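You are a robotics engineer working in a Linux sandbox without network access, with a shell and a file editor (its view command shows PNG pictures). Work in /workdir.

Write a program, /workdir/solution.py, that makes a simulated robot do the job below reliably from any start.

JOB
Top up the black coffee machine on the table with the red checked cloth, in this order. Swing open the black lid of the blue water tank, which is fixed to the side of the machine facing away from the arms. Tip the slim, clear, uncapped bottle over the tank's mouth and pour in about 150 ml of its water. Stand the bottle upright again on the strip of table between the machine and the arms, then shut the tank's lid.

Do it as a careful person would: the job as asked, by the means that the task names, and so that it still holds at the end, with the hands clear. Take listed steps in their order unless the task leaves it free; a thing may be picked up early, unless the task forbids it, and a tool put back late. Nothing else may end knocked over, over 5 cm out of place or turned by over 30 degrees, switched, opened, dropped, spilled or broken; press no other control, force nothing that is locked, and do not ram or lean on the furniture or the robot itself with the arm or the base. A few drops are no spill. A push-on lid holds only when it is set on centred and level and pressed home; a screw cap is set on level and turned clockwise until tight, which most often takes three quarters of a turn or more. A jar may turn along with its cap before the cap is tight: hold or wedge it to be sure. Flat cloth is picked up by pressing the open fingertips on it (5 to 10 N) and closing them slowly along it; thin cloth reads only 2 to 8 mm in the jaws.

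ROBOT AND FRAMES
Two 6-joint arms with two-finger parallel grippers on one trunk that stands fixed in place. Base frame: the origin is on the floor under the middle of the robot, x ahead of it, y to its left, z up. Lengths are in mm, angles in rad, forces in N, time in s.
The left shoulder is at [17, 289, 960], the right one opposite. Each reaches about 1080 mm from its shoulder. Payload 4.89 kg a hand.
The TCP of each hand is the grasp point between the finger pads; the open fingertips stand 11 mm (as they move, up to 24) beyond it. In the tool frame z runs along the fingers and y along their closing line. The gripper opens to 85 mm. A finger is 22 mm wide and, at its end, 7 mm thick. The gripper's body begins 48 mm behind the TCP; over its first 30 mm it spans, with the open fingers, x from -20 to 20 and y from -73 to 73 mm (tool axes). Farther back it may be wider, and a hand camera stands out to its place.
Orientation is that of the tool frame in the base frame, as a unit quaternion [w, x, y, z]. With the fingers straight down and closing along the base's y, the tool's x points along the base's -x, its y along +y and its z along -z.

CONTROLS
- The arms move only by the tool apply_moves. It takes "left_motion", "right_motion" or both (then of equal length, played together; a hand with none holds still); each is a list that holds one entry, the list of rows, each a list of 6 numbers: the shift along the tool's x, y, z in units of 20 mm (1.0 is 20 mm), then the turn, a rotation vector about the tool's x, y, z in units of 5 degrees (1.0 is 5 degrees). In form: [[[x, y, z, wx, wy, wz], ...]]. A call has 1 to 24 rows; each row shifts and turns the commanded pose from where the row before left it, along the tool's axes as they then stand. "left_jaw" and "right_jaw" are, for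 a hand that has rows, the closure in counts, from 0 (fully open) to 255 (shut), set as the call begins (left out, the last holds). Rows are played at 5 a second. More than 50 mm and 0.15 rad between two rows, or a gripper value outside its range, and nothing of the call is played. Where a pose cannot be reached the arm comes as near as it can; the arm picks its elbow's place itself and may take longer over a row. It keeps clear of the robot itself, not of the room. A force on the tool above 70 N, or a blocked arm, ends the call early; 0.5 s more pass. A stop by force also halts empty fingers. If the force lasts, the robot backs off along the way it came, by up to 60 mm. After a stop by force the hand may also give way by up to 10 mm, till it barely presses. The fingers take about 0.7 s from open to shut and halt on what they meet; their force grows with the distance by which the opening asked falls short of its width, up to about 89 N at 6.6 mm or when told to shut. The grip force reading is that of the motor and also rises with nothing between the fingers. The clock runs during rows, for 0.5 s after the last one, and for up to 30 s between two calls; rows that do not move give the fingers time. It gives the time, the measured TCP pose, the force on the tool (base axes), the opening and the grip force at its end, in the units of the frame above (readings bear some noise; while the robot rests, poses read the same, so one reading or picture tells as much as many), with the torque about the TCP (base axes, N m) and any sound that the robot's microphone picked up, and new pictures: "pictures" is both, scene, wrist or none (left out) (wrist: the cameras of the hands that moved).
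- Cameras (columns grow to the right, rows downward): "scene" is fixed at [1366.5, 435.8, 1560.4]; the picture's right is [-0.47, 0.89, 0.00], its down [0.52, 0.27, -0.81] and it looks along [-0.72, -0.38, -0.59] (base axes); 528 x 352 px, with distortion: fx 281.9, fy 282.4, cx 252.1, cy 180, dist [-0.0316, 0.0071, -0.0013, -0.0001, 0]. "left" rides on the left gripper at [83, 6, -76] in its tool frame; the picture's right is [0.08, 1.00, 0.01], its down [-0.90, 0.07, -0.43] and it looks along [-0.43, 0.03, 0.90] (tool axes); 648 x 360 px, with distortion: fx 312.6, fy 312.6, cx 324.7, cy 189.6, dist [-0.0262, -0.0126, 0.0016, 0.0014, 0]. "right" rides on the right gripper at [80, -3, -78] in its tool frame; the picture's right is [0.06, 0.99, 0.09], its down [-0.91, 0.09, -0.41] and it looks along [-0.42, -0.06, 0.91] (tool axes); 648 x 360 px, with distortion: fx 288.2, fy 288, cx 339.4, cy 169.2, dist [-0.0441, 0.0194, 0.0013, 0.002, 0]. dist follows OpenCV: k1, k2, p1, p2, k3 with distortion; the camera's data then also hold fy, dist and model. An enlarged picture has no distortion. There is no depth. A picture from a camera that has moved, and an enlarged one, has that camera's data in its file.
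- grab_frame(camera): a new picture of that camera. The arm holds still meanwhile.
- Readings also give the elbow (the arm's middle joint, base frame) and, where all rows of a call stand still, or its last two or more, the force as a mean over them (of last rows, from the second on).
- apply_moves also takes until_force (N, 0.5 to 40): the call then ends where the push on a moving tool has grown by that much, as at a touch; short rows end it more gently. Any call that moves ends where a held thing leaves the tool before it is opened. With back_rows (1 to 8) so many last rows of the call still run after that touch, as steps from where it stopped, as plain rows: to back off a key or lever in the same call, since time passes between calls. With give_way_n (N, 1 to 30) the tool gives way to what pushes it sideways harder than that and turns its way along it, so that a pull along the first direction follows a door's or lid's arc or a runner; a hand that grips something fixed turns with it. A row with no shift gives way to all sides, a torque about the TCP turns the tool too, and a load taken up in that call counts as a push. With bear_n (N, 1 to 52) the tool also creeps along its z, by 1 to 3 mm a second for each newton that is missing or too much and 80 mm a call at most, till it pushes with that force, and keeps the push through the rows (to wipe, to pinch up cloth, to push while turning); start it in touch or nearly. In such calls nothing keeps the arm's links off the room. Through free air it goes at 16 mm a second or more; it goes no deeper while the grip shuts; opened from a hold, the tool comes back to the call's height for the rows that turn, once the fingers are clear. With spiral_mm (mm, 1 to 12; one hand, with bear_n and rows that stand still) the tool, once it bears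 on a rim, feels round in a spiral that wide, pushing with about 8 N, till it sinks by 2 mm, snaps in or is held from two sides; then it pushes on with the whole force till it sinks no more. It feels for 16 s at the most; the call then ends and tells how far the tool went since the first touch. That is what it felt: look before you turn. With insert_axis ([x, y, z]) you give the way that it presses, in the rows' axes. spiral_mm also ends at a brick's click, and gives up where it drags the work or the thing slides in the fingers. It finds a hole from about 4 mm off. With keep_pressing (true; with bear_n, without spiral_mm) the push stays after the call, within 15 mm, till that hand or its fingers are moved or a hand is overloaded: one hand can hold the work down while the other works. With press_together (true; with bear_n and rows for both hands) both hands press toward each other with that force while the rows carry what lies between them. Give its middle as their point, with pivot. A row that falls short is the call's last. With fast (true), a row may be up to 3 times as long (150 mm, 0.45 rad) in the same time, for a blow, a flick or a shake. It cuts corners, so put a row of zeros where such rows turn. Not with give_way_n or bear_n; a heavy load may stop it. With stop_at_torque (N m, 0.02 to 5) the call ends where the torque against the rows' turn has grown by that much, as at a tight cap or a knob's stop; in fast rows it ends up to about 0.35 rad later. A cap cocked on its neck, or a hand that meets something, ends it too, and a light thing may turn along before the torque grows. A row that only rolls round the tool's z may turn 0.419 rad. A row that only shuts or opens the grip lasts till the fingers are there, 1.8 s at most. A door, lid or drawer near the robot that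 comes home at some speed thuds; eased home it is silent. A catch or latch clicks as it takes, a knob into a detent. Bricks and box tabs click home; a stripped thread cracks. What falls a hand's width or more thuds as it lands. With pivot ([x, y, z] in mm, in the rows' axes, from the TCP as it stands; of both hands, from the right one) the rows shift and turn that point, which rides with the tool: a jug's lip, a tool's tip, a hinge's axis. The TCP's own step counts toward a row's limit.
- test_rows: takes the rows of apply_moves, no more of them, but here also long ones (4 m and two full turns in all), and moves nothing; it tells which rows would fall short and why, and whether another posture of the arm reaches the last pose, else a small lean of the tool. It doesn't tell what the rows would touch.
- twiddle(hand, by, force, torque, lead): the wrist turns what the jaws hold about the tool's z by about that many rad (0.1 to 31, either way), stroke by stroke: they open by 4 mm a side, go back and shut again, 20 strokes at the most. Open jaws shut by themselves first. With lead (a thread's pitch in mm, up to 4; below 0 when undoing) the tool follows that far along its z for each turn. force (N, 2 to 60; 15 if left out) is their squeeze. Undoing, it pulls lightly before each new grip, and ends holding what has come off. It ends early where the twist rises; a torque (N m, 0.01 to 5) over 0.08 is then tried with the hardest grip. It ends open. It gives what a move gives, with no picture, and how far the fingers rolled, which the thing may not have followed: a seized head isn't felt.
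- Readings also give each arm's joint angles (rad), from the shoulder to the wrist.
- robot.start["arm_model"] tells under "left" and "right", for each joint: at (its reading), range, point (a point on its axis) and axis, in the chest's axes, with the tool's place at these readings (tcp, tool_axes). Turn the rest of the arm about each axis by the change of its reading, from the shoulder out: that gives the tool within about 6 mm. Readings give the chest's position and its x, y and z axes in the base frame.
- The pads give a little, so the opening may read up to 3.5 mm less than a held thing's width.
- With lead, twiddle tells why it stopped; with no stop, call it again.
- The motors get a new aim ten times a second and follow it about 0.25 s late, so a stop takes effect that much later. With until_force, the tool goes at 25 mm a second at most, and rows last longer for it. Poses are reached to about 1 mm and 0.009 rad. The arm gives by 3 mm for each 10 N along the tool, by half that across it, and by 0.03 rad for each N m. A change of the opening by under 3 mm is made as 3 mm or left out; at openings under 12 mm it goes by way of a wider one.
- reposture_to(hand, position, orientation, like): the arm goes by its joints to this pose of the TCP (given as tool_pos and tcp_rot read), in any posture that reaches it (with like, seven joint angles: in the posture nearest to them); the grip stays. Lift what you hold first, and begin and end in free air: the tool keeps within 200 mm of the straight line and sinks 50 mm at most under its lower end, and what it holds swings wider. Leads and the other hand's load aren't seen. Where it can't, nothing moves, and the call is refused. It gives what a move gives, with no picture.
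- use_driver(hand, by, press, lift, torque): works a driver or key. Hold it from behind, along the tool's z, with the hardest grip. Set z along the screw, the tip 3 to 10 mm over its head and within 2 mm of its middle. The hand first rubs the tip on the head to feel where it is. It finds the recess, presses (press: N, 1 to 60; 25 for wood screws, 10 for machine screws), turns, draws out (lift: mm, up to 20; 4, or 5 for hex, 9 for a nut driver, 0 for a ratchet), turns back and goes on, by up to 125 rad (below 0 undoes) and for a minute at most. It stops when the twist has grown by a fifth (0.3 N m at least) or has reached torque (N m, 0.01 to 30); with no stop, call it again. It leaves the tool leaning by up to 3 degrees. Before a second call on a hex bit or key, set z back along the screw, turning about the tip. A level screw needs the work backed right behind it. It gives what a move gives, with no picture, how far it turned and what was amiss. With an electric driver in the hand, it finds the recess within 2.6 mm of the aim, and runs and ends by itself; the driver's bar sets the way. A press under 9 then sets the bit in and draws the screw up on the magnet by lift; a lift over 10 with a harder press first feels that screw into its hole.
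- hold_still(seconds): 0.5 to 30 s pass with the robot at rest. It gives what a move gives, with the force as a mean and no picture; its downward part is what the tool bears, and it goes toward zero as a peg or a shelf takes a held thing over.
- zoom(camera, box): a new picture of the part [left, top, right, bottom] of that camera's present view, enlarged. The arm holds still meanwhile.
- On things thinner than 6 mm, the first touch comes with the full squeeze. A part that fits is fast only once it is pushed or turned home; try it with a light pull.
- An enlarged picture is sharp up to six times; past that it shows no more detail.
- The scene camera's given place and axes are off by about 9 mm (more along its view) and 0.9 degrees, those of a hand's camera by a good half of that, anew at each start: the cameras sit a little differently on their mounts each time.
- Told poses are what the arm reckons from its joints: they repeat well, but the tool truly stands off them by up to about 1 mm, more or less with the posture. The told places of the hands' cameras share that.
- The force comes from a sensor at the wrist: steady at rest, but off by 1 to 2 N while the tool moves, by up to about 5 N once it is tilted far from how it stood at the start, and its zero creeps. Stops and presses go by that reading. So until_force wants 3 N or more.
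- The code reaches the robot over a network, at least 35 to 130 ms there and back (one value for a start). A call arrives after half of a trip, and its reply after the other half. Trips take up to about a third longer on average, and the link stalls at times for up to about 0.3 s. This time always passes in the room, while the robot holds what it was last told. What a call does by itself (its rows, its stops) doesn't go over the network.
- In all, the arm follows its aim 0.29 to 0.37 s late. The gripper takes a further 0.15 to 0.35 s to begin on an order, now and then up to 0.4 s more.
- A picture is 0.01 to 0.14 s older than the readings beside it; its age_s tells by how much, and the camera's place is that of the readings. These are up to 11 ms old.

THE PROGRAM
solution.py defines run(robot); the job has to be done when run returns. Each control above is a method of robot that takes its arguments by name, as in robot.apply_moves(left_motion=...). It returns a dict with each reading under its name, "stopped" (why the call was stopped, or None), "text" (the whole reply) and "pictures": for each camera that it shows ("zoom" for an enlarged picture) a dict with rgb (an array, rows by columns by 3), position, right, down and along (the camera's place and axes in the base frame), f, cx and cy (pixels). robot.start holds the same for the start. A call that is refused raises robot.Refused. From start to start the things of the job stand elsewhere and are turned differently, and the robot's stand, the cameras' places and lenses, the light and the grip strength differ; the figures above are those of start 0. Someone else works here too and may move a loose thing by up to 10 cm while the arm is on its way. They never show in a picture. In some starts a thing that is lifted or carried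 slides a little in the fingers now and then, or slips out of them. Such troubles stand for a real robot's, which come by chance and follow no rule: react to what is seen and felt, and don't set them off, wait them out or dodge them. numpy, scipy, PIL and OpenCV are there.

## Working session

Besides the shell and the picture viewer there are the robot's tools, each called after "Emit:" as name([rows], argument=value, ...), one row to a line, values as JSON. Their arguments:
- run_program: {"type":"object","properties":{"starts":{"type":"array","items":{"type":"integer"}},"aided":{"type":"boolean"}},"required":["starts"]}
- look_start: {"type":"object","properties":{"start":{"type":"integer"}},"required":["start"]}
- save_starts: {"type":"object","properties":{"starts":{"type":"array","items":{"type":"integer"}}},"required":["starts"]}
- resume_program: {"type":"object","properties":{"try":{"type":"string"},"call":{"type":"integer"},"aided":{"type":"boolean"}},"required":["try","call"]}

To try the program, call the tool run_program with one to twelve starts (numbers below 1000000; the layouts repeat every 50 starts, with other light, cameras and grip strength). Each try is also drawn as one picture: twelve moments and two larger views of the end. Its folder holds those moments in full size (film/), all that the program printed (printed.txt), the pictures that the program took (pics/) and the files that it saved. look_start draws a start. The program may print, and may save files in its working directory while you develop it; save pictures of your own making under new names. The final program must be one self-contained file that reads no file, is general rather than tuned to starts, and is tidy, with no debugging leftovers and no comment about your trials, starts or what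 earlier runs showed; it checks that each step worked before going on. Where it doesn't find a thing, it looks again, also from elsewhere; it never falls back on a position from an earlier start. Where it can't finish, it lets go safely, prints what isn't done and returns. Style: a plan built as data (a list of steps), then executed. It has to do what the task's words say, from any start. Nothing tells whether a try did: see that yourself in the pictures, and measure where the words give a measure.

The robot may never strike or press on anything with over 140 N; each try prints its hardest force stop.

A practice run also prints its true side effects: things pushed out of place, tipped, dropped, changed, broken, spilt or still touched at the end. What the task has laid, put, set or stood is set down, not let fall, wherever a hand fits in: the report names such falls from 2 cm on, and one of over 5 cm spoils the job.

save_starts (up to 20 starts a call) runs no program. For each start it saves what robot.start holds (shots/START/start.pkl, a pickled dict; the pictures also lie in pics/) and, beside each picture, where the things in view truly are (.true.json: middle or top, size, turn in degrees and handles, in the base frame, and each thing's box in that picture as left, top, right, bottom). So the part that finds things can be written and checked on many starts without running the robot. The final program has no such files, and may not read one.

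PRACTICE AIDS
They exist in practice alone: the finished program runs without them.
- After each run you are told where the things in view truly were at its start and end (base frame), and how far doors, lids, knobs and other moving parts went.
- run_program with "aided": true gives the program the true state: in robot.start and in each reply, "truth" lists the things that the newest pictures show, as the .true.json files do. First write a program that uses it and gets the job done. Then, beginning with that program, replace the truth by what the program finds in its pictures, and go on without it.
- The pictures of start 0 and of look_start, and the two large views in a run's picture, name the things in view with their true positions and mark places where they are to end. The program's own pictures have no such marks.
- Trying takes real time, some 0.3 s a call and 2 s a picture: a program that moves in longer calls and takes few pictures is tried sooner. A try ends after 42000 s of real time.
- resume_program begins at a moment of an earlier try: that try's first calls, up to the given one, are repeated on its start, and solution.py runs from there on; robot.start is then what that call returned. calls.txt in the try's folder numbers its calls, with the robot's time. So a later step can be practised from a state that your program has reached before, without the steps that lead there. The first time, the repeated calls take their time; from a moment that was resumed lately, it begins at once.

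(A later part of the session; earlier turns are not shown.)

Emit:
run_program(starts=[201,213,225,219,220,228,202,207,216,217,229,204], aided=true)

```text
start 201: the program crashed; ended at 445 s after 306 calls; force stops 0; side effects: soda bottle tipped; soda bottle is still touched; picture: runs/019_start201/film.png
truly, at the start (base frame, mm): water tank lid middle [784.0, 11.0, 1083.0], turned to 14.6 degrees (shut 0.0, open 80.0); soda bottle middle [690.0, 454.0, 825.0], turned 23.0 degrees; coffee machine water tank middle [781.0, 15.0, 931.0], turned 129.0 degrees; coffee table top [579.0, 327.0, 728.0], turned 39.0 degrees; wooden stirrer middle [608.0, 178.0, 1161.0], turned -141.0 degrees; sugar sachet middle [612.0, 184.0, 1156.0], turned -138.0 degrees; sugar sachet middle [604.0, 177.0, 1144.0], turned -140.0 degrees; sugar sachet middle [610.0, 182.0, 1150.0], turned -142.0 degrees; wooden stirrer middle [616.0, 169.0, 1161.0], turned -141.0 degrees; sugar sachet middle [607.0, 179.0, 1138.0], turned -138.0 degrees; sugar sachet middle [609.0, 181.0, 1133.0], turned -138.0 degrees; sugar sachet middle [602.0, 176.0, 1127.0], turned -141.0 degrees; sugar sachet middle [598.0, 172.0, 1121.0], turned -141.0 degrees; wooden stirrer middle [623.0, 159.0, 1161.0], turned -141.0 degrees; sugar sachet middle [610.0, 182.0, 1115.0], turned -143.0 degrees; wooden stirrer middle [631.0, 150.0, 1161.0], turned -141.0 degrees
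truly, at the end (base frame, mm): water tank lid middle [758.0, 43.0, 1131.0], turned to 80.0 degrees (shut 0.0, open 80.0); soda bottle middle [851.0, -52.0, 1176.0], turned 116.0 degrees; coffee machine water tank middle [781.0, 15.0, 931.0], turned 129.0 degrees; coffee table top [579.0, 327.0, 728.0], turned 39.0 degrees; sugar sachet middle [626.0, 143.0, 1156.0], turned -144.0 degrees; wooden stirrer middle [631.0, 150.0, 1161.0], turned -141.0 degrees; paper cup middle [708.0, 98.0, 1242.0], turned 2.0 degrees; sugar sachet middle [598.0, 172.0, 1121.0], turned -141.0 degrees; sugar sachet middle [638.0, 153.0, 1150.0], turned -145.0 degrees; wooden stirrer middle [623.0, 159.0, 1161.0], turned -141.0 degrees; clear food tub middle [620.0, 164.0, 1119.0], turned -141.0 degrees; paper cup middle [765.0, 150.0, 1173.0], turned 2.0 degrees; paper cup middle [765.0, 150.0, 1208.0], turned 2.0 degrees; paper cup middle [765.0, 150.0, 1139.0], turned 2.0 degrees; wooden stirrer middle [616.0, 169.0, 1161.0], turned -141.0 degrees; paper cup middle [765.0, 150.0, 1242.0], turned 2.0 degrees
truly, parts that move: water tank lid turns from 0 (shut) to 80 (open) degrees: 14.6 at the start, 14.6 to 80 on the way, 80 at the end; coffee machine power switch turns from 0 (shut) to 90 (open) degrees: 90 at the start, 90 to 90 on the way, 90 at the end; hot water button slides from 0 (shut) to 4 (open) mm: -0 at the start, -0 to -0 on the way, -0 at the end; small coffee button slides from 0 (shut) to 4 (open) mm: -0 at the start, -0 to -0 on the way, -0 at the end; large coffee button slides from 0 (shut) to 4 (open) mm: -0 at the start, -0 to -0 on the way, -0 at the end; used capsule drawer slides from 0 (shut) to 100 (open) mm: 0 at the start, 0 to 0 on the way, 0 at the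 end; capsule flap turns from 0 (shut) to 85 (open) degrees: -0 at the start, -0 to -0 on the way, -0 at the end
Could not pick up the bottle: the bottle did not meet the table at the expected height.
Poured 154 ml.
Traceback (most recent call last):
  File "solution.py", line 1619, in run
    old(Spy(robot))
    ~~~^^^^^^^^^^^^
  File "solution.py", line 1536, in run
    if not carry_out(step, job, robot):
           ~~~~~~~~~^^^^^^^^^^^^^^^^^^
  File "solution.py", line 1615, in _carry
    pickle.dump({k:(v.__dict__ if hasattr(v,'__dict__') else v) for k,v in job.__dict__.items() if k!='hands'},open(f'state_{step.action.__name__}.pk','wb'))
    ~~~~~~~~~~~^^^^^^^^^^^^^^^^^^^^^^^^^^^^^^^^^^^^^^^^^^^^^^^^^^^^^^^^^^^^^^^^^^^^^^^^^^^^^^^^^^^^^^^^^^^^^^^^^^^^^^^^^^^^^^^^^^^^^^^^^^^^^^^^^^^^^^^^^^^^^^
_pickle.PicklingError: Can't pickle <class '<run_path>.View'>: import of module '<run_path>' failed

start 213: the program crashed; ended at 444 s after 292 calls; force stops 0; side effects: soda bottle tipped; soda bottle is still touched; picture: runs/019_start213/film.png
truly, at the start (base frame, mm): water tank lid middle [801.0, -169.0, 1054.0], turned to -0.0 degrees (shut 0.0, open 80.0); soda bottle middle [795.0, 285.0, 811.0], turned 88.0 degrees; coffee machine water tank middle [798.0, -164.0, 916.0], turned 120.0 degrees; coffee table top [644.0, 174.0, 713.0], turned 30.0 degrees; wooden stirrer middle [652.0, 22.0, 1146.0], turned -150.0 degrees; sugar sachet middle [647.0, 22.0, 1130.0], turned -148.0 degrees; sugar sachet middle [657.0, 28.0, 1142.0], turned -147.0 degrees; sugar sachet middle [654.0, 26.0, 1136.0], turned -151.0 degrees; wooden stirrer middle [658.0, 12.0, 1146.0], turned -150.0 degrees; sugar sachet middle [650.0, 24.0, 1124.0], turned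 -146.0 degrees; sugar sachet middle [641.0, 18.0, 1106.0], turned -150.0 degrees; sugar sachet middle [646.0, 21.0, 1112.0], turned -149.0 degrees; sugar sachet middle [652.0, 25.0, 1118.0], turned -147.0 degrees; wooden stirrer middle [664.0, 2.0, 1146.0], turned -150.0 degrees; sugar sachet middle [654.0, 26.0, 1100.0], turned -152.0 degrees; sugar sachet middle [664.0, -15.0, 1142.0], turned -153.0 degrees
truly, at the end (base frame, mm): water tank lid middle [780.0, -133.0, 1117.0], turned to 80.0 degrees (shut 0.0, open 80.0); soda bottle middle [881.0, -225.0, 1160.0], turned 73.0 degrees; coffee machine water tank middle [798.0, -164.0, 916.0], turned 120.0 degrees; coffee table top [644.0, 174.0, 713.0], turned 30.0 degrees; paper cup middle [803.0, -29.0, 1228.0], turned -7.0 degrees; paper cup middle [803.0, -29.0, 1193.0], turned -7.0 degrees; paper cup middle [803.0, -29.0, 1159.0], turned -7.0 degrees; paper cup middle [803.0, -29.0, 1124.0], turned -7.0 degrees; paper cup middle [738.0, -72.0, 1228.0], turned -7.0 degrees; paper cup middle [738.0, -72.0, 1193.0], turned -7.0 degrees; paper cup middle [750.0, 62.0, 1124.0], turned -7.0 degrees; paper cup middle [738.0, -72.0, 1159.0], turned -7.0 degrees; paper cup middle [738.0, -72.0, 1124.0], turned -7.0 degrees; capsule flap middle [862.0, 41.0, 1023.0], turned to -0.0 degrees (shut 0.0, open 85.0); sugar sachet middle [677.0, -7.0, 1136.0], turned -153.0 degrees; wooden stirrer middle [670.0, -9.0, 1146.0], turned -150.0 degrees
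truly, parts that move: water tank lid turns from 0 (shut) to 80 (open) degrees: -0 at the start, -0 to 80 on the way, 80 at the end; coffee machine power switch turns from 0 (shut) to 90 (open) degrees: 90 at the start, 90 to 90 on the way, 90 at the end; small coffee button slides from 0 (shut) to 4 (open) mm: -0 at the start, -0 to -0 on the way, -0 at the end; large coffee button slides from 0 (shut) to 4 (open) mm: -0 at the start, -0 to -0 on the way, -0 at the end; hot water button slides from 0 (shut) to 4 (open) mm: -0 at the start, -0 to -0 on the way, -0 at the end; capsule flap turns from 0 (shut) to 85 (open) degrees: -0 at the start, -0 to -0 on the way, -0 at the end; used capsule drawer slides from 0 (shut) to 100 (open) mm: 0 at the start, 0 to 0 on the way, 0 at the end
Poured 154 ml.
Traceback (most recent call last):
  File "solution.py", line 1619, in run
    old(Spy(robot))
    ~~~^^^^^^^^^^^^
  File "solution.py", line 1536, in run
    if not carry_out(step, job, robot):
           ~~~~~~~~~^^^^^^^^^^^^^^^^^^
  File "solution.py", line 1615, in _carry
    pickle.dump({k:(v.__dict__ if hasattr(v,'__dict__') else v) for k,v in job.__dict__.items() if k!='hands'},open(f'state_{step.action.__name__}.pk','wb'))
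    ~~~~~~~~~~~^^^^^^^^^^^^^^^^^^^^^^^^^^^^^^^^^^^^^^^^^^^^^^^^^^^^^^^^^^^^^^^^^^^^^^^^^^^^^^^^^^^^^^^^^^^^^^^^^^^^^^^^^^^^^^^^^^^^^^^^^^^^^^^^^^^^^^^^^^^^^^
_pickle.PicklingError: Can't pickle <class '<run_path>.View'>: import of module '<run_path>' failed

start 225: the program crashed; ended at 429 s after 284 calls; force stops 0; side effects: soda bottle tipped; soda bottle is still touched; picture: runs/019_start225/film.png
truly, at the start (base frame, mm): water tank lid middle [657.0, -130.0, 1072.0], turned to 12.3 degrees (shut 0.0, open 80.0); soda bottle middle [586.0, 256.0, 816.0], turned 39.0 degrees; coffee machine water tank middle [654.0, -126.0, 922.0], turned 131.0 degrees; coffee table top [437.0, 176.0, 719.0], turned 41.0 degrees; wooden stirrer middle [473.0, 29.0, 1152.0], turned -138.0 degrees; sugar sachet middle [477.0, 35.0, 1148.0], turned -135.0 degrees; sugar sachet middle [475.0, 33.0, 1142.0], turned -139.0 degrees; wooden stirrer middle [481.0, 20.0, 1152.0], turned -138.0 degrees; sugar sachet middle [469.0, 27.0, 1136.0], turned -137.0 degrees; sugar sachet middle [472.0, 30.0, 1130.0], turned -135.0 degrees; wooden stirrer middle [489.0, 11.0, 1152.0], turned -139.0 degrees; sugar sachet middle [474.0, 32.0, 1124.0], turned -135.0 degrees; sugar sachet middle [468.0, 26.0, 1118.0], turned -138.0 degrees; wooden stirrer middle [497.0, 2.0, 1152.0], turned -138.0 degrees; sugar sachet middle [464.0, 23.0, 1112.0], turned -138.0 degrees; sugar sachet middle [492.0, -5.0, 1148.0], turned -142.0 degrees
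truly, at the end (base frame, mm): water tank lid middle [630.0, -99.0, 1123.0], turned to 80.0 degrees (shut 0.0, open 80.0); soda bottle middle [745.0, -171.0, 1163.0], turned -47.0 degrees; coffee machine water tank middle [654.0, -126.0, 922.0], turned 131.0 degrees; coffee table top [437.0, 176.0, 719.0], turned 41.0 degrees; paper cup middle [577.0, -46.0, 1165.0], turned 4.0 degrees; paper cup middle [632.0, 8.0, 1233.0], turned 4.0 degrees; paper cup middle [577.0, -46.0, 1199.0], turned 4.0 degrees; paper cup middle [632.0, 8.0, 1165.0], turned 4.0 degrees; paper cup middle [632.0, 8.0, 1199.0], turned 4.0 degrees; paper cup middle [577.0, -46.0, 1130.0], turned 4.0 degrees; paper cup middle [632.0, 8.0, 1130.0], turned 4.0 degrees; paper cup middle [577.0, -46.0, 1233.0], turned 4.0 degrees; sugar sachet middle [504.0, 5.0, 1142.0], turned -142.0 degrees; wooden stirrer middle [497.0, 2.0, 1152.0], turned -138.0 degrees; sugar sachet middle [492.0, -5.0, 1148.0], turned -142.0 degrees; capsule flap middle [677.0, 88.0, 1028.0], turned to -0.0 degrees (shut 0.0, open 85.0)
truly, parts that move: water tank lid turns from 0 (shut) to 80 (open) degrees: 12.3 at the start, 12.3 to 80 on the way, 80 at the end; small coffee button slides from 0 (shut) to 4 (open) mm: -0 at the start, -0 to -0 on the way, -0 at the end; capsule flap turns from 0 (shut) to 85 (open) degrees: -0 at the start, -0 to -0 on the way, -0 at the end; large coffee button slides from 0 (shut) to 4 (open) mm: -0 at the start, -0 to -0 on the way, -0 at the end; hot water button slides from 0 (shut) to 4 (open) mm: -0 at the start, -0 to -0 on the way, -0 at the end; coffee machine power switch turns from 0 (shut) to 90 (open) degrees: 90 at the start, 90 to 90 on the way, 90 at the end; used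 capsule drawer slides from 0 (shut) to 100 (open) mm: 0 at the start, 0 to 0 on the way, 0 at the end
Poured 153 ml.
Traceback (most recent call last):
  File "solution.py", line 1619, in run
    old(Spy(robot))
    ~~~^^^^^^^^^^^^
  File "solution.py", line 1536, in run
    if not carry_out(step, job, robot):
           ~~~~~~~~~^^^^^^^^^^^^^^^^^^
  File "solution.py", line 1615, in _carry
    pickle.dump({k:(v.__dict__ if hasattr(v,'__dict__') else v) for k,v in job.__dict__.items() if k!='hands'},open(f'state_{step.action.__name__}.pk','wb'))
    ~~~~~~~~~~~^^^^^^^^^^^^^^^^^^^^^^^^^^^^^^^^^^^^^^^^^^^^^^^^^^^^^^^^^^^^^^^^^^^^^^^^^^^^^^^^^^^^^^^^^^^^^^^^^^^^^^^^^^^^^^^^^^^^^^^^^^^^^^^^^^^^^^^^^^^^^^
_pickle.PicklingError: Can't pickle <class '<run_path>.View'>: import of module '<run_path>' failed

start 219: the program crashed; ended at 311 s after 229 calls; force stops 0; side effects: soda bottle tipped; soda bottle is still touched; picture: runs/019_start219/film.png
truly, at the start (base frame, mm): water tank lid middle [840.0, 88.0, 1066.0], turned to 14.5 degrees (shut 0.0, open 80.0); soda bottle middle [405.0, 31.0, 808.0], turned -23.0 degrees; coffee machine water tank middle [836.0, 85.0, 914.0], turned -138.0 degrees; coffee table top [538.0, -137.0, 710.0], turned 132.0 degrees; paper cup middle [625.0, -10.0, 1122.0], turned 95.0 degrees; paper cup middle [703.0, 60.0, 1225.0], turned 95.0 degrees; sugar sachet middle [678.0, -94.0, 1139.0], turned -44.0 degrees; wooden stirrer middle [685.0, -98.0, 1143.0], turned -47.0 degrees; sugar sachet middle [680.0, -96.0, 1133.0], turned -49.0 degrees; paper cup middle [703.0, 60.0, 1191.0], turned 95.0 degrees; capsule flap middle [622.0, 104.0, 1020.0], turned to -0.0 degrees (shut 0.0, open 85.0); sugar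 sachet middle [686.0, -103.0, 1127.0], turned -46.0 degrees; sugar sachet middle [683.0, -100.0, 1121.0], turned -44.0 degrees; sugar sachet middle [682.0, -98.0, 1115.0], turned -44.0 degrees; wooden stirrer middle [693.0, -90.0, 1143.0], turned -48.0 degrees; paper cup middle [703.0, 60.0, 1156.0], turned 95.0 degrees
truly, at the end (base frame, mm): water tank lid middle [810.0, 60.0, 1114.0], turned to 80.0 degrees (shut 0.0, open 80.0); soda bottle middle [919.0, 146.0, 1154.0], turned -5.0 degrees; coffee machine water tank middle [836.0, 85.0, 914.0], turned -138.0 degrees; coffee table top [538.0, -137.0, 710.0], turned 132.0 degrees; paper cup middle [758.0, 7.0, 1225.0], turned 95.0 degrees; paper cup middle [758.0, 7.0, 1191.0], turned 95.0 degrees; paper cup middle [758.0, 7.0, 1156.0], turned 95.0 degrees; paper cup middle [758.0, 7.0, 1122.0], turned 95.0 degrees; sugar sachet middle [715.0, -75.0, 1127.0], turned -44.0 degrees; sugar sachet middle [708.0, -67.0, 1133.0], turned -51.0 degrees; sugar sachet middle [709.0, -68.0, 1121.0], turned -45.0 degrees; sugar sachet middle [720.0, -81.0, 1098.0], turned -48.0 degrees; sugar sachet middle [711.0, -71.0, 1109.0], turned -45.0 degrees; sugar sachet middle [713.0, -73.0, 1104.0], turned -45.0 degrees; sugar sachet middle [720.0, -80.0, 1092.0], turned -47.0 degrees; sugar sachet middle [706.0, -65.0, 1115.0], turned -48.0 degrees
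truly, parts that move: water tank lid turns from 0 (shut) to 80 (open) degrees: 14.5 at the start, 14.5 to 80 on the way, 80 at the end; capsule flap turns from 0 (shut) to 85 (open) degrees: -0 at the start, -0 to -0 on the way, -0 at the end; small coffee button slides from 0 (shut) to 4 (open) mm: -0 at the start, -0 to -0 on the way, -0 at the end; large coffee button slides from 0 (shut) to 4 (open) mm: -0 at the start, -0 to -0 on the way, -0 at the end; hot water button slides from 0 (shut) to 4 (open) mm: -0 at the start, -0 to -0 on the way, -0 at the end; coffee machine power switch turns from 0 (shut) to 90 (open) degrees: 90 at the start, 90 to 90 on the way, 90 at the end; used capsule drawer slides from 0 (shut) to 100 (open) mm: 0 at the start, 0 to 0 on the way, 0 at the end
Poured 160 ml.
Traceback (most recent call last):
  File "solution.py", line 1619, in run
    old(Spy(robot))
    ~~~^^^^^^^^^^^^
  File "solution.py", line 1536, in run
    if not carry_out(step, job, robot):
           ~~~~~~~~~^^^^^^^^^^^^^^^^^^
  File "solution.py", line 1615, in _carry
    pickle.dump({k:(v.__dict__ if hasattr(v,'__dict__') else v) for k,v in job.__dict__.items() if k!='hands'},open(f'state_{step.action.__name__}.pk','wb'))
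    ~~~~~~~~~~~^^^^^^^^^^^^^^^^^^^^^^^^^^^^^^^^^^^^^^^^^^^^^^^^^^^^^^^^^^^^^^^^^^^^^^^^^^^^^^^^^^^^^^^^^^^^^^^^^^^^^^^^^^^^^^^^^^^^^^^^^^^^^^^^^^^^^^^^^^^^^^
_pickle.PicklingError: Can't pickle <class '<run_path>.View'>: import of module '<run_path>' failed

start 220: the program crashed; ended at 359 s after 263 calls; force stops 0; side effects: soda bottle tipped; soda bottle is still touched; picture: runs/019_start220/film.png
truly, at the start (base frame, mm): water tank lid middle [871.0, 126.0, 1069.0], turned to 12.1 degrees (shut 0.0, open 80.0); soda bottle middle [708.0, -198.0, 813.0], turned -85.0 degrees; coffee machine water tank middle [871.0, 121.0, 919.0], turned -93.0 degrees; coffee table top [813.0, -246.0, 716.0], turned 177.0 degrees; capsule flap middle [704.0, -15.0, 1025.0], turned to -0.0 degrees (shut 0.0, open 85.0)
truly, at the end (base frame, mm): water tank lid middle [869.0, 85.0, 1120.0], turned to 80.0 degrees (shut 0.0, open 80.0); soda bottle middle [905.0, 216.0, 1161.0], turned -94.0 degrees; coffee machine water tank middle [871.0, 121.0, 919.0], turned -93.0 degrees; coffee table top [813.0, -246.0, 716.0], turned 177.0 degrees; capsule flap middle [704.0, -15.0, 1025.0], turned to -0.0 degrees (shut 0.0, open 85.0); paper cup middle [870.0, 11.0, 1162.0], turned 140.0 degrees; paper cup middle [870.0, 11.0, 1196.0], turned 140.0 degrees; paper cup middle [870.0, 11.0, 1127.0], turned 140.0 degrees; paper cup middle [870.0, 11.0, 1231.0], turned 140.0 degrees; paper cup middle [793.0, 10.0, 1162.0], turned 140.0 degrees; paper cup middle [793.0, 10.0, 1196.0], turned 140.0 degrees; paper cup middle [793.0, 10.0, 1127.0], turned 140.0 degrees; paper cup middle [793.0, 10.0, 1231.0], turned 140.0 degrees; paper cup middle [787.0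, -94.0, 1127.0], turned 140.0 degrees; sugar sachet middle [901.0, -78.0, 1145.0], turned -6.0 degrees; sugar sachet middle [886.0, -77.0, 1139.0], turned -7.0 degrees
truly, parts that move: water tank lid turns from 0 (shut) to 80 (open) degrees: 12.1 at the start, 12.1 to 80 on the way, 80 at the end; capsule flap turns from 0 (shut) to 85 (open) degrees: -0 at the start, -0 to -0 on the way, -0 at the end; small coffee button slides from 0 (shut) to 4 (open) mm: -0 at the start, -0 to -0 on the way, -0 at the end; large coffee button slides from 0 (shut) to 4 (open) mm: -0 at the start, -0 to -0 on the way, -0 at the end; hot water button slides from 0 (shut) to 4 (open) mm: -0 at the start, -0 to -0 on the way, -0 at the end; coffee machine power switch turns from 0 (shut) to 90 (open) degrees: 90 at the start, 90 to 90 on the way, 90 at the end; used capsule drawer slides from 0 (shut) to 100 (open) mm: 0 at the start, 0 to 0 on the way, 0 at the end
Could not pour 150 ml into the tank: the water in the bottle does not show clearly.
Could not pour 150 ml into the tank: the water in the bottle does not show clearly.
Could not pour 150 ml into the tank: the water in the bottle does not show clearly.
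Could not pour 150 ml into the tank: the water in the bottle does not show clearly.
Traceback (most recent call last):
  File "solution.py", line 1619, in run
    old(Spy(robot))
    ~~~^^^^^^^^^^^^
  File "solution.py", line 1536, in run
    if not carry_out(step, job, robot):
           ~~~~~~~~~^^^^^^^^^^^^^^^^^^
  File "solution.py", line 1615, in _carry
    pickle.dump({k:(v.__dict__ if hasattr(v,'__dict__') else v) for k,v in job.__dict__.items() if k!='hands'},open(f'state_{step.action.__name__}.pk','wb'))
    ~~~~~~~~~~~^^^^^^^^^^^^^^^^^^^^^^^^^^^^^^^^^^^^^^^^^^^^^^^^^^^^^^^^^^^^^^^^^^^^^^^^^^^^^^^^^^^^^^^^^^^^^^^^^^^^^^^^^^^^^^^^^^^^^^^^^^^^^^^^^^^^^^^^^^^^^^
_pickle.PicklingError: Can't pickle <class '<run_path>.View'>: import of module '<run_path>' failed

start 228: the program crashed; ended at 380 s after 279 calls; force stops 0; side effects: soda bottle tipped; soda bottle is still touched; picture: runs/019_start228/film.png
truly, at the start (base frame, mm): water tank lid middle [925.0, 184.0, 1068.0], turned to -0.0 degrees (shut 0.0, open 80.0); soda bottle middle [725.0, -146.0, 825.0], turned -32.0 degrees; coffee machine water tank middle [924.0, 179.0, 930.0], turned -95.0 degrees; coffee table top [854.0, -186.0, 727.0], turned 175.0 degrees
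truly, at the end (base frame, mm): water tank lid middle [921.0, 143.0, 1131.0], turned to 80.0 degrees (shut 0.0, open 80.0); soda bottle middle [971.0, 269.0, 1174.0], turned -48.0 degrees; coffee machine water tank middle [924.0, 179.0, 930.0], turned -95.0 degrees; coffee table top [854.0, -186.0, 727.0], turned 175.0 degrees; paper cup middle [919.0, 69.0, 1207.0], turned 138.0 degrees; paper cup middle [919.0, 69.0, 1173.0], turned 138.0 degrees; paper cup middle [919.0, 69.0, 1242.0], turned 138.0 degrees; paper cup middle [919.0, 69.0, 1138.0], turned 138.0 degrees; capsule flap middle [753.0, 49.0, 1037.0], turned to -0.0 degrees (shut 0.0, open 85.0); paper cup middle [842.0, 71.0, 1207.0], turned 138.0 degrees; paper cup middle [842.0, 71.0, 1173.0], turned 138.0 degrees; paper cup middle [842.0, 71.0, 1242.0], turned 138.0 degrees; paper cup middle [842.0, 71.0, 1138.0], turned 138.0 degrees; sugar sachet middle [947.0, -21.0, 1156.0], turned -8.0 degrees; sugar sachet middle [932.0, -20.0, 1150.0], turned -9.0 degrees; wooden stirrer middle [939.0, -23.0, 1160.0], turned -5.0 degrees
truly, parts that move: water tank lid turns from 0 (shut) to 80 (open) degrees: -0 at the start, -0 to 80 on the way, 80 at the end; capsule flap turns from 0 (shut) to 85 (open) degrees: -0 at the start, -0 to -0 on the way, -0 at the end; small coffee button slides from 0 (shut) to 4 (open) mm: -0 at the start, -0 to -0 on the way, -0 at the end; large coffee button slides from 0 (shut) to 4 (open) mm: -0 at the start, -0 to -0 on the way, -0 at the end; hot water button slides from 0 (shut) to 4 (open) mm: -0 at the start, -0 to -0 on the way, -0 at the end; used capsule drawer slides from 0 (shut) to 100 (open) mm: 0 at the start, 0 to 0 on the way, 0 at the end; coffee machine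 power switch turns from 0 (shut) to 90 (open) degrees: 90 at the start, 90 to 90 on the way, 90 at the end
Could not pick up the bottle: the bottle has been moved.
Could not pour 150 ml into the tank: the bottle has slid in the hand.
Poured 153 ml.
Traceback (most recent call last):
  File "solution.py", line 1619, in run
    old(Spy(robot))
    ~~~^^^^^^^^^^^^
  File "solution.py", line 1536, in run
    if not carry_out(step, job, robot):
           ~~~~~~~~~^^^^^^^^^^^^^^^^^^
  File "solution.py", line 1615, in _carry
    pickle.dump({k:(v.__dict__ if hasattr(v,'__dict__') else v) for k,v in job.__dict__.items() if k!='hands'},open(f'state_{step.action.__name__}.pk','wb'))
    ~~~~~~~~~~~^^^^^^^^^^^^^^^^^^^^^^^^^^^^^^^^^^^^^^^^^^^^^^^^^^^^^^^^^^^^^^^^^^^^^^^^^^^^^^^^^^^^^^^^^^^^^^^^^^^^^^^^^^^^^^^^^^^^^^^^^^^^^^^^^^^^^^^^^^^^^^
_pickle.PicklingError: Can't pickle <class '<run_path>.View'>: import of module '<run_path>' failed

start 202: the program crashed; ended at 336 s after 235 calls; force stops 0; side effects: soda bottle tipped; soda bottle is still touched; picture: runs/019_start202/film.png
truly, at the start (base frame, mm): water tank lid middle [620.0, 226.0, 1051.0], turned to -0.0 degrees (shut 0.0, open 80.0); soda bottle middle [605.0, -223.0, 808.0], turned 4.0 degrees; coffee machine water tank middle [623.0, 221.0, 914.0], turned -58.0 degrees; coffee table top [787.0, -112.0, 711.0], turned -148.0 degrees; paper cup middle [622.0, 86.0, 1225.0], turned 175.0 degrees; paper cup middle [622.0, 86.0, 1191.0], turned 175.0 degrees; paper cup middle [622.0, 86.0, 1156.0], turned 175.0 degrees; paper cup middle [685.0, 131.0, 1225.0], turned 175.0 degrees; paper cup middle [622.0, 86.0, 1122.0], turned 175.0 degrees; paper cup middle [685.0, 131.0,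 1191.0], turned 175.0 degrees; paper cup middle [685.0, 131.0, 1156.0], turned 175.0 degrees; paper cup middle [685.0, 131.0, 1122.0], turned 175.0 degrees; capsule flap middle [565.0, 14.0, 1020.0], turned to -0.0 degrees (shut 0.0, open 85.0); paper cup middle [678.0, -3.0, 1122.0], turned 175.0 degrees; sugar sachet middle [749.0, 68.0, 1133.0], turned 28.0 degrees; wooden stirrer middle [756.0, 70.0, 1144.0], turned 32.0 degrees
truly, at the end (base frame, mm): water tank lid middle [642.0, 191.0, 1114.0], turned to 80.0 degrees (shut 0.0, open 80.0); soda bottle middle [565.0, 305.0, 1157.0], turned -124.0 degrees; coffee machine water tank middle [623.0, 221.0, 914.0], turned -58.0 degrees; coffee table top [787.0, -112.0, 711.0], turned -148.0 degrees; paper cup middle [685.0, 131.0, 1156.0], turned 175.0 degrees; paper cup middle [685.0, 131.0, 1122.0], turned 175.0 degrees; paper cup middle [685.0, 131.0, 1191.0], turned 175.0 degrees; paper cup middle [622.0, 86.0, 1156.0], turned 175.0 degrees; paper cup middle [622.0, 86.0, 1122.0], turned 175.0 degrees; paper cup middle [685.0, 131.0, 1225.0], turned 175.0 degrees; paper cup middle [622.0, 86.0, 1191.0], turned 175.0 degrees; paper cup middle [622.0, 86.0, 1225.0], turned 175.0 degrees; sugar sachet middle [749.0, 68.0, 1133.0], turned 28.0 degrees; sugar sachet middle [762.0, 76.0, 1139.0], turned 29.0 degrees; sugar sachet middle [753.0, 71.0, 1110.0], turned 35.0 degrees; wooden stirrer middle [756.0, 70.0, 1144.0], turned 32.0 degrees
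truly, parts that move: water tank lid turns from 0 (shut) to 80 (open) degrees: -0 at the start, -0 to 80 on the way, 80 at the end; capsule flap turns from 0 (shut) to 85 (open) degrees: -0 at the start, -0 to -0 on the way, -0 at the end; small coffee button slides from 0 (shut) to 4 (open) mm: -0 at the start, -0 to -0 on the way, -0 at the end; large coffee button slides from 0 (shut) to 4 (open) mm: -0 at the start, -0 to -0 on the way, -0 at the end; hot water button slides from 0 (shut) to 4 (open) mm: -0 at the start, -0 to -0 on the way, -0 at the end; coffee machine power switch turns from 0 (shut) to 90 (open) degrees: 90 at the start, 90 to 90 on the way, 90 at the end; used capsule drawer slides from 0 (shut) to 100 (open) mm: 0 at the start, 0 to 0 on the way, 0 at the end
Poured 150 ml.
Traceback (most recent call last):
  File "solution.py", line 1619, in run
    old(Spy(robot))
    ~~~^^^^^^^^^^^^
  File "solution.py", line 1536, in run
    if not carry_out(step, job, robot):
           ~~~~~~~~~^^^^^^^^^^^^^^^^^^
  File "solution.py", line 1615, in _carry
    pickle.dump({k:(v.__dict__ if hasattr(v,'__dict__') else v) for k,v in job.__dict__.items() if k!='hands'},open(f'state_{step.action.__name__}.pk','wb'))
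    ~~~~~~~~~~~^^^^^^^^^^^^^^^^^^^^^^^^^^^^^^^^^^^^^^^^^^^^^^^^^^^^^^^^^^^^^^^^^^^^^^^^^^^^^^^^^^^^^^^^^^^^^^^^^^^^^^^^^^^^^^^^^^^^^^^^^^^^^^^^^^^^^^^^^^^^^^
_pickle.PicklingError: Can't pickle <class '<run_path>.View'>: import of module '<run_path>' failed

start 207: the program crashed; ended at 375 s after 267 calls; force stops 0; side effects: soda bottle tipped; soda bottle is still touched; picture: runs/019_start207/film.png
truly, at the start (base frame, mm): water tank lid middle [777.0, -72.0, 1067.0], turned to 15.1 degrees (shut 0.0, open 80.0); soda bottle middle [405.0, 152.0, 809.0], turned 121.0 degrees; coffee machine water tank middle [772.0, -72.0, 914.0], turned 175.0 degrees; coffee table top [407.0, -1.0, 711.0], turned 85.0 degrees; wooden stirrer middle [535.0, -83.0, 1144.0], turned -95.0 degrees; sugar sachet middle [534.0, -76.0, 1140.0], turned -92.0 degrees; sugar sachet middle [533.0, -79.0, 1134.0], turned -96.0 degrees; sugar sachet middle [533.0, -87.0, 1128.0], turned -94.0 degrees; wooden stirrer middle [547.0, -84.0, 1144.0], turned -95.0 degrees; sugar sachet middle [533.0, -83.0, 1122.0], turned -92.0 degrees; wooden stirrer middle [559.0, -85.0, 1144.0], turned -95.0 degrees; sugar sachet middle [533.0, -81.0, 1116.0], turned -92.0 degrees; sugar sachet middle [532.0, -89.0, 1110.0], turned -95.0 degrees; sugar sachet middle [532.0, -94.0, 1104.0], turned -95.0 degrees; wooden stirrer middle [571.0, -86.0, 1144.0], turned -95.0 degrees; sugar sachet middle [572.0, -95.0, 1140.0], turned -98.0 degrees
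truly, at the end (base frame, mm): water tank lid middle [736.0, -69.0, 1115.0], turned to 80.0 degrees (shut 0.0, open 80.0); soda bottle middle [874.0, -72.0, 1172.0], turned 133.0 degrees; coffee machine water tank middle [772.0, -72.0, 914.0], turned 175.0 degrees; coffee table top [407.0, -1.0, 711.0], turned 85.0 degrees; paper cup middle [662.0, -67.0, 1191.0], turned 48.0 degrees; paper cup middle [662.0, -67.0, 1157.0], turned 48.0 degrees; paper cup middle [662.0, -67.0, 1226.0], turned 48.0 degrees; paper cup middle [662.0, -67.0, 1122.0], turned 48.0 degrees; paper cup middle [664.0, 10.0, 1191.0], turned 48.0 degrees; paper cup middle [664.0, 10.0, 1157.0], turned 48.0 degrees; paper cup middle [664.0, 10.0, 1226.0], turned 48.0 degrees; paper cup middle [664.0, 10.0, 1122.0], turned 48.0 degrees; sugar sachet middle [573.0, -79.0, 1134.0], turned -99.0 degrees; wooden stirrer middle [571.0, -86.0, 1144.0], turned -95.0 degrees; sugar sachet middle [572.0, -95.0, 1140.0], turned -98.0 degrees; wooden stirrer middle [559.0, -85.0, 1144.0], turned -95.0 degrees
truly, parts that move: water tank lid turns from 0 (shut) to 80 (open) degrees: 15.1 at the start, 15.1 to 80 on the way, 80 at the end; small coffee button slides from 0 (shut) to 4 (open) mm: -0 at the start, -0 to -0 on the way, -0 at the end; capsule flap turns from 0 (shut) to 85 (open) degrees: -0 at the start, -0 to -0 on the way, -0 at the end; large coffee button slides from 0 (shut) to 4 (open) mm: -0 at the start, -0 to -0 on the way, -0 at the end; hot water button slides from 0 (shut) to 4 (open) mm: -0 at the start, -0 to -0 on the way, -0 at the end; coffee machine power switch turns from 0 (shut) to 90 (open) degrees: 90 at the start, 90 to 90 on the way, 90 at the end; used capsule drawer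 slides from 0 (shut) to 100 (open) mm: 0 at the start, 0 to 0 on the way, 0 at the end
Could not pour 150 ml into the tank: the bottle has slid in the hand.
Poured 149 ml.
Traceback (most recent call last):
  File "solution.py", line 1619, in run
    old(Spy(robot))
    ~~~^^^^^^^^^^^^
  File "solution.py", line 1536, in run
    if not carry_out(step, job, robot):
           ~~~~~~~~~^^^^^^^^^^^^^^^^^^
  File "solution.py", line 1615, in _carry
    pickle.dump({k:(v.__dict__ if hasattr(v,'__dict__') else v) for k,v in job.__dict__.items() if k!='hands'},open(f'state_{step.action.__name__}.pk','wb'))
    ~~~~~~~~~~~^^^^^^^^^^^^^^^^^^^^^^^^^^^^^^^^^^^^^^^^^^^^^^^^^^^^^^^^^^^^^^^^^^^^^^^^^^^^^^^^^^^^^^^^^^^^^^^^^^^^^^^^^^^^^^^^^^^^^^^^^^^^^^^^^^^^^^^^^^^^^^
_pickle.PicklingError: Can't pickle <class '<run_path>.View'>: import of module '<run_path>' failed

start 216: the program crashed; ended at 324 s after 231 calls; force stops 0; side effects: soda bottle tipped; soda bottle is still touched; picture: runs/019_start216/film.png
truly, at the start (base frame, mm): water tank lid middle [743.0, -90.0, 1081.0], turned to 13.0 degrees (shut 0.0, open 80.0); soda bottle middle [415.0, 118.0, 825.0], turned -51.0 degrees; coffee machine water tank middle [738.0, -90.0, 931.0], turned 178.0 degrees; coffee table top [369.0, -41.0, 728.0], turned 88.0 degrees; wooden stirrer middle [502.0, -115.0, 1161.0], turned -92.0 degrees; sugar sachet middle [500.0, -108.0, 1156.0], turned -89.0 degrees; sugar sachet middle [500.0, -111.0, 1150.0], turned -93.0 degrees; sugar sachet middle [500.0, -119.0, 1144.0], turned -90.0 degrees; wooden stirrer middle [514.0, -115.0, 1161.0], turned -92.0 degrees; sugar sachet middle [500.0, -115.0, 1138.0], turned -88.0 degrees; sugar sachet middle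 [500.0, -113.0, 1133.0], turned -89.0 degrees; wooden stirrer middle [526.0, -116.0, 1161.0], turned -92.0 degrees; sugar sachet middle [500.0, -121.0, 1127.0], turned -91.0 degrees; sugar sachet middle [499.0, -127.0, 1121.0], turned -92.0 degrees; wooden stirrer middle [538.0, -116.0, 1161.0], turned -92.0 degrees; sugar sachet middle [539.0, -125.0, 1156.0], turned -95.0 degrees
truly, at the end (base frame, mm): water tank lid middle [702.0, -89.0, 1131.0], turned to 80.0 degrees (shut 0.0, open 80.0); soda bottle middle [837.0, -62.0, 1168.0], turned -40.0 degrees; coffee machine water tank middle [738.0, -90.0, 931.0], turned 178.0 degrees; paper cup middle [628.0, -91.0, 1139.0], turned 51.0 degrees; paper cup middle [628.0, -91.0, 1173.0], turned 51.0 degrees; paper cup middle [625.0, -14.0, 1139.0], turned 51.0 degrees; paper cup middle [625.0, -14.0, 1173.0], turned 51.0 degrees; paper cup middle [628.0, -91.0, 1208.0], turned 51.0 degrees; paper cup middle [625.0, -14.0, 1208.0], turned 51.0 degrees; paper cup middle [628.0, -91.0, 1242.0], turned 51.0 degrees; paper cup middle [625.0, -14.0, 1242.0], turned 51.0 degrees; capsule flap middle [598.0, 73.0, 1037.0], turned to -0.0 degrees (shut 0.0, open 85.0); sugar sachet middle [540.0, -106.0, 1133.0], turned -92.0 degrees; sugar sachet middle [540.0, -109.0, 1150.0], turned -96.0 degrees; sugar sachet middle [540.0, -110.0, 1138.0], turned -89.0 degrees; sugar sachet middle [540.0, -115.0, 1127.0], turned -89.0 degrees
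truly, parts that move: water tank lid turns from 0 (shut) to 80 (open) degrees: 13 at the start, 13 to 80 on the way, 80 at the end; small coffee button slides from 0 (shut) to 4 (open) mm: -0 at the start, -0 to -0 on the way, -0 at the end; capsule flap turns from 0 (shut) to 85 (open) degrees: -0 at the start, -0 to -0 on the way, -0 at the end; large coffee button slides from 0 (shut) to 4 (open) mm: -0 at the start, -0 to -0 on the way, -0 at the end; hot water button slides from 0 (shut) to 4 (open) mm: -0 at the start, -0 to -0 on the way, -0 at the end; coffee machine power switch turns from 0 (shut) to 90 (open) degrees: 90 at the start, 90 to 90 on the way, 90 at the end; used capsule drawer slides from 0 (shut) to 100 (open) mm: 0 at the start, 0 to 0 on the way, 0 at the end
Poured 149 ml.
Traceback (most recent call last):
  File "solution.py", line 1619, in run
    old(Spy(robot))
    ~~~^^^^^^^^^^^^
  File "solution.py", line 1536, in run
    if not carry_out(step, job, robot):
           ~~~~~~~~~^^^^^^^^^^^^^^^^^^
  File "solution.py", line 1615, in _carry
    pickle.dump({k:(v.__dict__ if hasattr(v,'__dict__') else v) for k,v in job.__dict__.items() if k!='hands'},open(f'state_{step.action.__name__}.pk','wb'))
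    ~~~~~~~~~~~^^^^^^^^^^^^^^^^^^^^^^^^^^^^^^^^^^^^^^^^^^^^^^^^^^^^^^^^^^^^^^^^^^^^^^^^^^^^^^^^^^^^^^^^^^^^^^^^^^^^^^^^^^^^^^^^^^^^^^^^^^^^^^^^^^^^^^^^^^^^^^
_pickle.PicklingError: Can't pickle <class '<run_path>.View'>: import of module '<run_path>' failed

start 217: the program crashed; ended at 329 s after 239 calls; force stops 0; side effects: soda bottle tipped; soda bottle is still touched; picture: runs/019_start217/film.png
truly, at the start (base frame, mm): water tank lid middle [763.0, -232.0, 1067.0], turned to -0.0 degrees (shut 0.0, open 80.0); soda bottle middle [501.0, 47.0, 824.0], turned 80.0 degrees; coffee machine water tank middle [757.0, -231.0, 930.0], turned 166.0 degrees; coffee table top [408.0, -104.0, 727.0], turned 76.0 degrees; wooden stirrer middle [522.0, -205.0, 1160.0], turned -104.0 degrees; sugar sachet middle [521.0, -198.0, 1155.0], turned -101.0 degrees; wooden stirrer middle [533.0, -208.0, 1160.0], turned -104.0 degrees; sugar sachet middle [519.0, -209.0, 1143.0], turned -102.0 degrees; sugar sachet middle [521.0, -201.0, 1149.0], turned -105.0 degrees; wooden stirrer middle [545.0, -211.0, 1160.0], turned -104.0 degrees; sugar sachet middle [519.0, -205.0, 1137.0], turned -101.0 degrees; sugar sachet middle [520.0, -203.0, 1131.0], turned -101.0 degrees; sugar sachet middle [518.0, -210.0, 1126.0], turned -104.0 degrees; sugar sachet middle [556.0, -223.0, 1155.0], turned -107.0 degrees; wooden stirrer middle [556.0, -214.0, 1160.0], turned -104.0 degrees; sugar sachet middle [517.0, -216.0, 1120.0], turned -104.0 degrees
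truly, at the end (base frame, mm): water tank lid middle [723.0, -222.0, 1130.0], turned to 80.0 degrees (shut 0.0, open 80.0); soda bottle middle [855.0, -246.0, 1175.0], turned -97.0 degrees; coffee machine water tank middle [757.0, -231.0, 930.0], turned 166.0 degrees; coffee table top [408.0, -104.0, 727.0], turned 76.0 degrees; paper cup middle [650.0, -209.0, 1172.0], turned 39.0 degrees; paper cup middle [650.0, -209.0, 1207.0], turned 39.0 degrees; paper cup middle [650.0, -209.0, 1138.0], turned 39.0 degrees; paper cup middle [650.0, -209.0, 1241.0], turned 39.0 degrees; paper cup middle [664.0, -133.0, 1172.0], turned 39.0 degrees; paper cup middle [664.0, -133.0, 1207.0], turned 39.0 degrees; paper cup middle [664.0, -133.0, 1138.0], turned 39.0 degrees; paper cup middle [664.0, -133.0, 1241.0], turned 39.0 degrees; sugar sachet middle [560.0, -208.0, 1149.0], turned -108.0 degrees; sugar sachet middle [556.0, -223.0, 1155.0], turned -107.0 degrees; wooden stirrer middle [556.0, -214.0, 1160.0], turned -104.0 degrees; wooden stirrer middle [545.0, -211.0, 1160.0], turned -104.0 degrees
truly, parts that move: water tank lid turns from 0 (shut) to 80 (open) degrees: -0 at the start, -0 to 80 on the way, 80 at the end; small coffee button slides from 0 (shut) to 4 (open) mm: -0 at the start, -0 to -0 on the way, -0 at the end; capsule flap turns from 0 (shut) to 85 (open) degrees: -0 at the start, -0 to -0 on the way, -0 at the end; large coffee button slides from 0 (shut) to 4 (open) mm: -0 at the start, -0 to -0 on the way, -0 at the end; hot water button slides from 0 (shut) to 4 (open) mm: -0 at the start, -0 to -0 on the way, -0 at the end; coffee machine power switch turns from 0 (shut) to 90 (open) degrees: 90 at the start, 90 to 90 on the way, 90 at the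 end; used capsule drawer slides from 0 (shut) to 100 (open) mm: 0 at the start, 0 to 0 on the way, 0 at the end
Poured 155 ml.
Traceback (most recent call last):
  File "solution.py", line 1619, in run
    old(Spy(robot))
    ~~~^^^^^^^^^^^^
  File "solution.py", line 1536, in run
    if not carry_out(step, job, robot):
           ~~~~~~~~~^^^^^^^^^^^^^^^^^^
  File "solution.py", line 1615, in _carry
    pickle.dump({k:(v.__dict__ if hasattr(v,'__dict__') else v) for k,v in job.__dict__.items() if k!='hands'},open(f'state_{step.action.__name__}.pk','wb'))
    ~~~~~~~~~~~^^^^^^^^^^^^^^^^^^^^^^^^^^^^^^^^^^^^^^^^^^^^^^^^^^^^^^^^^^^^^^^^^^^^^^^^^^^^^^^^^^^^^^^^^^^^^^^^^^^^^^^^^^^^^^^^^^^^^^^^^^^^^^^^^^^^^^^^^^^^^^
_pickle.PicklingError: Can't pickle <class '<run_path>.View'>: import of module '<run_path>' failed

start 229: the program crashed; ended at 323 s after 227 calls; force stops 0; side effects: soda bottle tipped; soda bottle is still touched; picture: runs/019_start229/film.png
truly, at the start (base frame, mm): water tank lid middle [759.0, -44.0, 1059.0], turned to 6.5 degrees (shut 0.0, open 80.0); soda bottle middle [458.0, 126.0, 809.0], turned -31.0 degrees; coffee machine water tank middle [754.0, -44.0, 915.0], turned 177.0 degrees; coffee table top [386.0, 14.0, 712.0], turned 87.0 degrees; wooden stirrer middle [517.0, -63.0, 1145.0], turned -93.0 degrees; sugar sachet middle [516.0, -56.0, 1140.0], turned -90.0 degrees; sugar sachet middle [515.0, -59.0, 1134.0], turned -94.0 degrees; sugar sachet middle [515.0, -67.0, 1128.0], turned -92.0 degrees; wooden stirrer middle [529.0, -64.0, 1145.0], turned -93.0 degrees; sugar sachet middle [515.0, -64.0, 1122.0], turned -90.0 degrees; sugar sachet middle [515.0, -61.0, 1117.0], turned -90.0 degrees; wooden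 stirrer middle [541.0, -65.0, 1145.0], turned -93.0 degrees; sugar sachet middle [515.0, -69.0, 1111.0], turned -93.0 degrees; sugar sachet middle [515.0, -75.0, 1105.0], turned -93.0 degrees; wooden stirrer middle [553.0, -65.0, 1145.0], turned -93.0 degrees; sugar sachet middle [555.0, -74.0, 1140.0], turned -96.0 degrees
truly, at the end (base frame, mm): water tank lid middle [718.0, -42.0, 1115.0], turned to 80.0 degrees (shut 0.0, open 80.0); soda bottle middle [853.0, -74.0, 1156.0], turned -65.0 degrees; coffee machine water tank middle [754.0, -44.0, 915.0], turned 177.0 degrees; coffee table top [386.0, 14.0, 712.0], turned 87.0 degrees; paper cup middle [644.0, -43.0, 1157.0], turned 50.0 degrees; paper cup middle [644.0, -43.0, 1192.0], turned 50.0 degrees; paper cup middle [644.0, -43.0, 1123.0], turned 50.0 degrees; paper cup middle [644.0, -43.0, 1226.0], turned 50.0 degrees; paper cup middle [643.0, 35.0, 1157.0], turned 50.0 degrees; paper cup middle [643.0, 35.0, 1192.0], turned 50.0 degrees; paper cup middle [643.0, 35.0, 1123.0], turned 50.0 degrees; paper cup middle [643.0, 35.0, 1226.0], turned 50.0 degrees; sugar sachet middle [555.0, -74.0, 1140.0], turned -96.0 degrees; sugar sachet middle [556.0, -58.0, 1134.0], turned -97.0 degrees; sugar sachet middle [555.0, -69.0, 1128.0], turned -90.0 degrees; wooden stirrer middle [553.0, -65.0, 1145.0], turned -93.0 degrees
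truly, parts that move: water tank lid turns from 0 (shut) to 80 (open) degrees: 6.5 at the start, 6.5 to 80 on the way, 80 at the end; small coffee button slides from 0 (shut) to 4 (open) mm: -0 at the start, -0 to -0 on the way, -0 at the end; capsule flap turns from 0 (shut) to 85 (open) degrees: -0 at the start, -0 to -0 on the way, -0 at the end; large coffee button slides from 0 (shut) to 4 (open) mm: -0 at the start, -0 to -0 on the way, -0 at the end; hot water button slides from 0 (shut) to 4 (open) mm: -0 at the start, -0 to -0 on the way, -0 at the end; used capsule drawer slides from 0 (shut) to 100 (open) mm: 0 at the start, 0 to 0 on the way, 0 at the end; coffee machine power switch turns from 0 (shut) to 90 (open) degrees: 90 at the start, 90 to 90 on the way, 90 at the end
Poured 150 ml.
Traceback (most recent call last):
  File "solution.py", line 1619, in run
    old(Spy(robot))
    ~~~^^^^^^^^^^^^
  File "solution.py", line 1536, in run
    if not carry_out(step, job, robot):
           ~~~~~~~~~^^^^^^^^^^^^^^^^^^
  File "solution.py", line 1615, in _carry
    pickle.dump({k:(v.__dict__ if hasattr(v,'__dict__') else v) for k,v in job.__dict__.items() if k!='hands'},open(f'state_{step.action.__name__}.pk','wb'))
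    ~~~~~~~~~~~^^^^^^^^^^^^^^^^^^^^^^^^^^^^^^^^^^^^^^^^^^^^^^^^^^^^^^^^^^^^^^^^^^^^^^^^^^^^^^^^^^^^^^^^^^^^^^^^^^^^^^^^^^^^^^^^^^^^^^^^^^^^^^^^^^^^^^^^^^^^^^
_pickle.PicklingError: Can't pickle <class '<run_path>.View'>: import of module '<run_path>' failed

start 204: the program crashed; ended at 334 s after 235 calls; force stops 0; side effects: soda bottle tipped; soda bottle is still touched; picture: runs/019_start204/film.png
truly, at the start (base frame, mm): water tank lid middle [700.0, -174.0, 1052.0], turned to -0.0 degrees (shut 0.0, open 80.0); soda bottle middle [411.0, 63.0, 809.0], turned 23.0 degrees; coffee machine water tank middle [694.0, -173.0, 915.0], turned 167.0 degrees; coffee table top [343.0, -51.0, 712.0], turned 77.0 degrees; wooden stirrer middle [458.0, -150.0, 1145.0], turned -103.0 degrees; wooden stirrer middle [470.0, -153.0, 1145.0], turned -103.0 degrees; wooden stirrer middle [482.0, -156.0, 1145.0], turned -103.0 degrees; sugar sachet middle [458.0, -143.0, 1140.0], turned -100.0 degrees; wooden stirrer middle [493.0, -159.0, 1145.0], turned -103.0 degrees; sugar sachet middle [493.0, -167.0, 1140.0], turned -106.0 degrees; sugar sachet middle [457.0, -146.0, 1134.0], turned -104.0 degrees; sugar sachet middle [455.0, -154.0, 1128.0], turned -102.0 degrees; sugar sachet middle [456.0, -150.0, 1122.0], turned -100.0 degrees; sugar sachet middle [494.0, -162.0, 1128.0], turned -100.0 degrees; sugar sachet middle [497.0, -152.0, 1134.0], turned -107.0 degrees; sugar sachet middle [457.0, -148.0, 1117.0], turned -100.0 degrees
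truly, at the end (base frame, mm): water tank lid middle [659.0, -164.0, 1115.0], turned to 80.0 degrees (shut 0.0, open 80.0); soda bottle middle [796.0, -168.0, 1156.0], turned 59.0 degrees; coffee machine water tank middle [694.0, -173.0, 915.0], turned 167.0 degrees; coffee table top [343.0, -51.0, 712.0], turned 77.0 degrees; paper cup middle [586.0, -152.0, 1123.0], turned 40.0 degrees; paper cup middle [586.0, -152.0, 1157.0], turned 40.0 degrees; paper cup middle [599.0, -76.0, 1123.0], turned 40.0 degrees; paper cup middle [599.0, -76.0, 1157.0], turned 40.0 degrees; paper cup middle [586.0, -152.0, 1192.0], turned 40.0 degrees; paper cup middle [599.0, -76.0, 1192.0], turned 40.0 degrees; paper cup middle [586.0, -152.0, 1226.0], turned 40.0 degrees; paper cup middle [599.0, -76.0, 1226.0], turned 40.0 degrees; capsule flap middle [590.0, 15.0, 1021.0], turned to -0.0 degrees (shut 0.0, open 85.0); sugar sachet middle [497.0, -152.0, 1134.0], turned -107.0 degrees; sugar sachet middle [498.0, -149.0, 1117.0], turned -104.0 degrees; sugar sachet middle [497.0, -153.0, 1122.0], turned -101.0 degrees
truly, parts that move: water tank lid turns from 0 (shut) to 80 (open) degrees: -0 at the start, -0 to 80 on the way, 80 at the end; small coffee button slides from 0 (shut) to 4 (open) mm: -0 at the start, -0 to -0 on the way, -0 at the end; capsule flap turns from 0 (shut) to 85 (open) degrees: -0 at the start, -0 to -0 on the way, -0 at the end; large coffee button slides from 0 (shut) to 4 (open) mm: -0 at the start, -0 to -0 on the way, -0 at the end; hot water button slides from 0 (shut) to 4 (open) mm: -0 at the start, -0 to -0 on the way, -0 at the end; coffee machine power switch turns from 0 (shut) to 90 (open) degrees: 90 at the start, 90 to 90 on the way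, 90 at the end; used capsule drawer slides from 0 (shut) to 100 (open) mm: 0 at the start, 0 to 0 on the way, 0 at the end
Poured 149 ml.
Traceback (most recent call last):
  File "solution.py", line 1619, in run
    old(Spy(robot))
    ~~~^^^^^^^^^^^^
  File "solution.py", line 1536, in run
    if not carry_out(step, job, robot):
           ~~~~~~~~~^^^^^^^^^^^^^^^^^^
  File "solution.py", line 1615, in _carry
    pickle.dump({k:(v.__dict__ if hasattr(v,'__dict__') else v) for k,v in job.__dict__.items() if k!='hands'},open(f'state_{step.action.__name__}.pk','wb'))
    ~~~~~~~~~~~^^^^^^^^^^^^^^^^^^^^^^^^^^^^^^^^^^^^^^^^^^^^^^^^^^^^^^^^^^^^^^^^^^^^^^^^^^^^^^^^^^^^^^^^^^^^^^^^^^^^^^^^^^^^^^^^^^^^^^^^^^^^^^^^^^^^^^^^^^^^^^
_pickle.PicklingError: Can't pickle <class '<run_path>.View'>: import of module '<run_path>' failed
```

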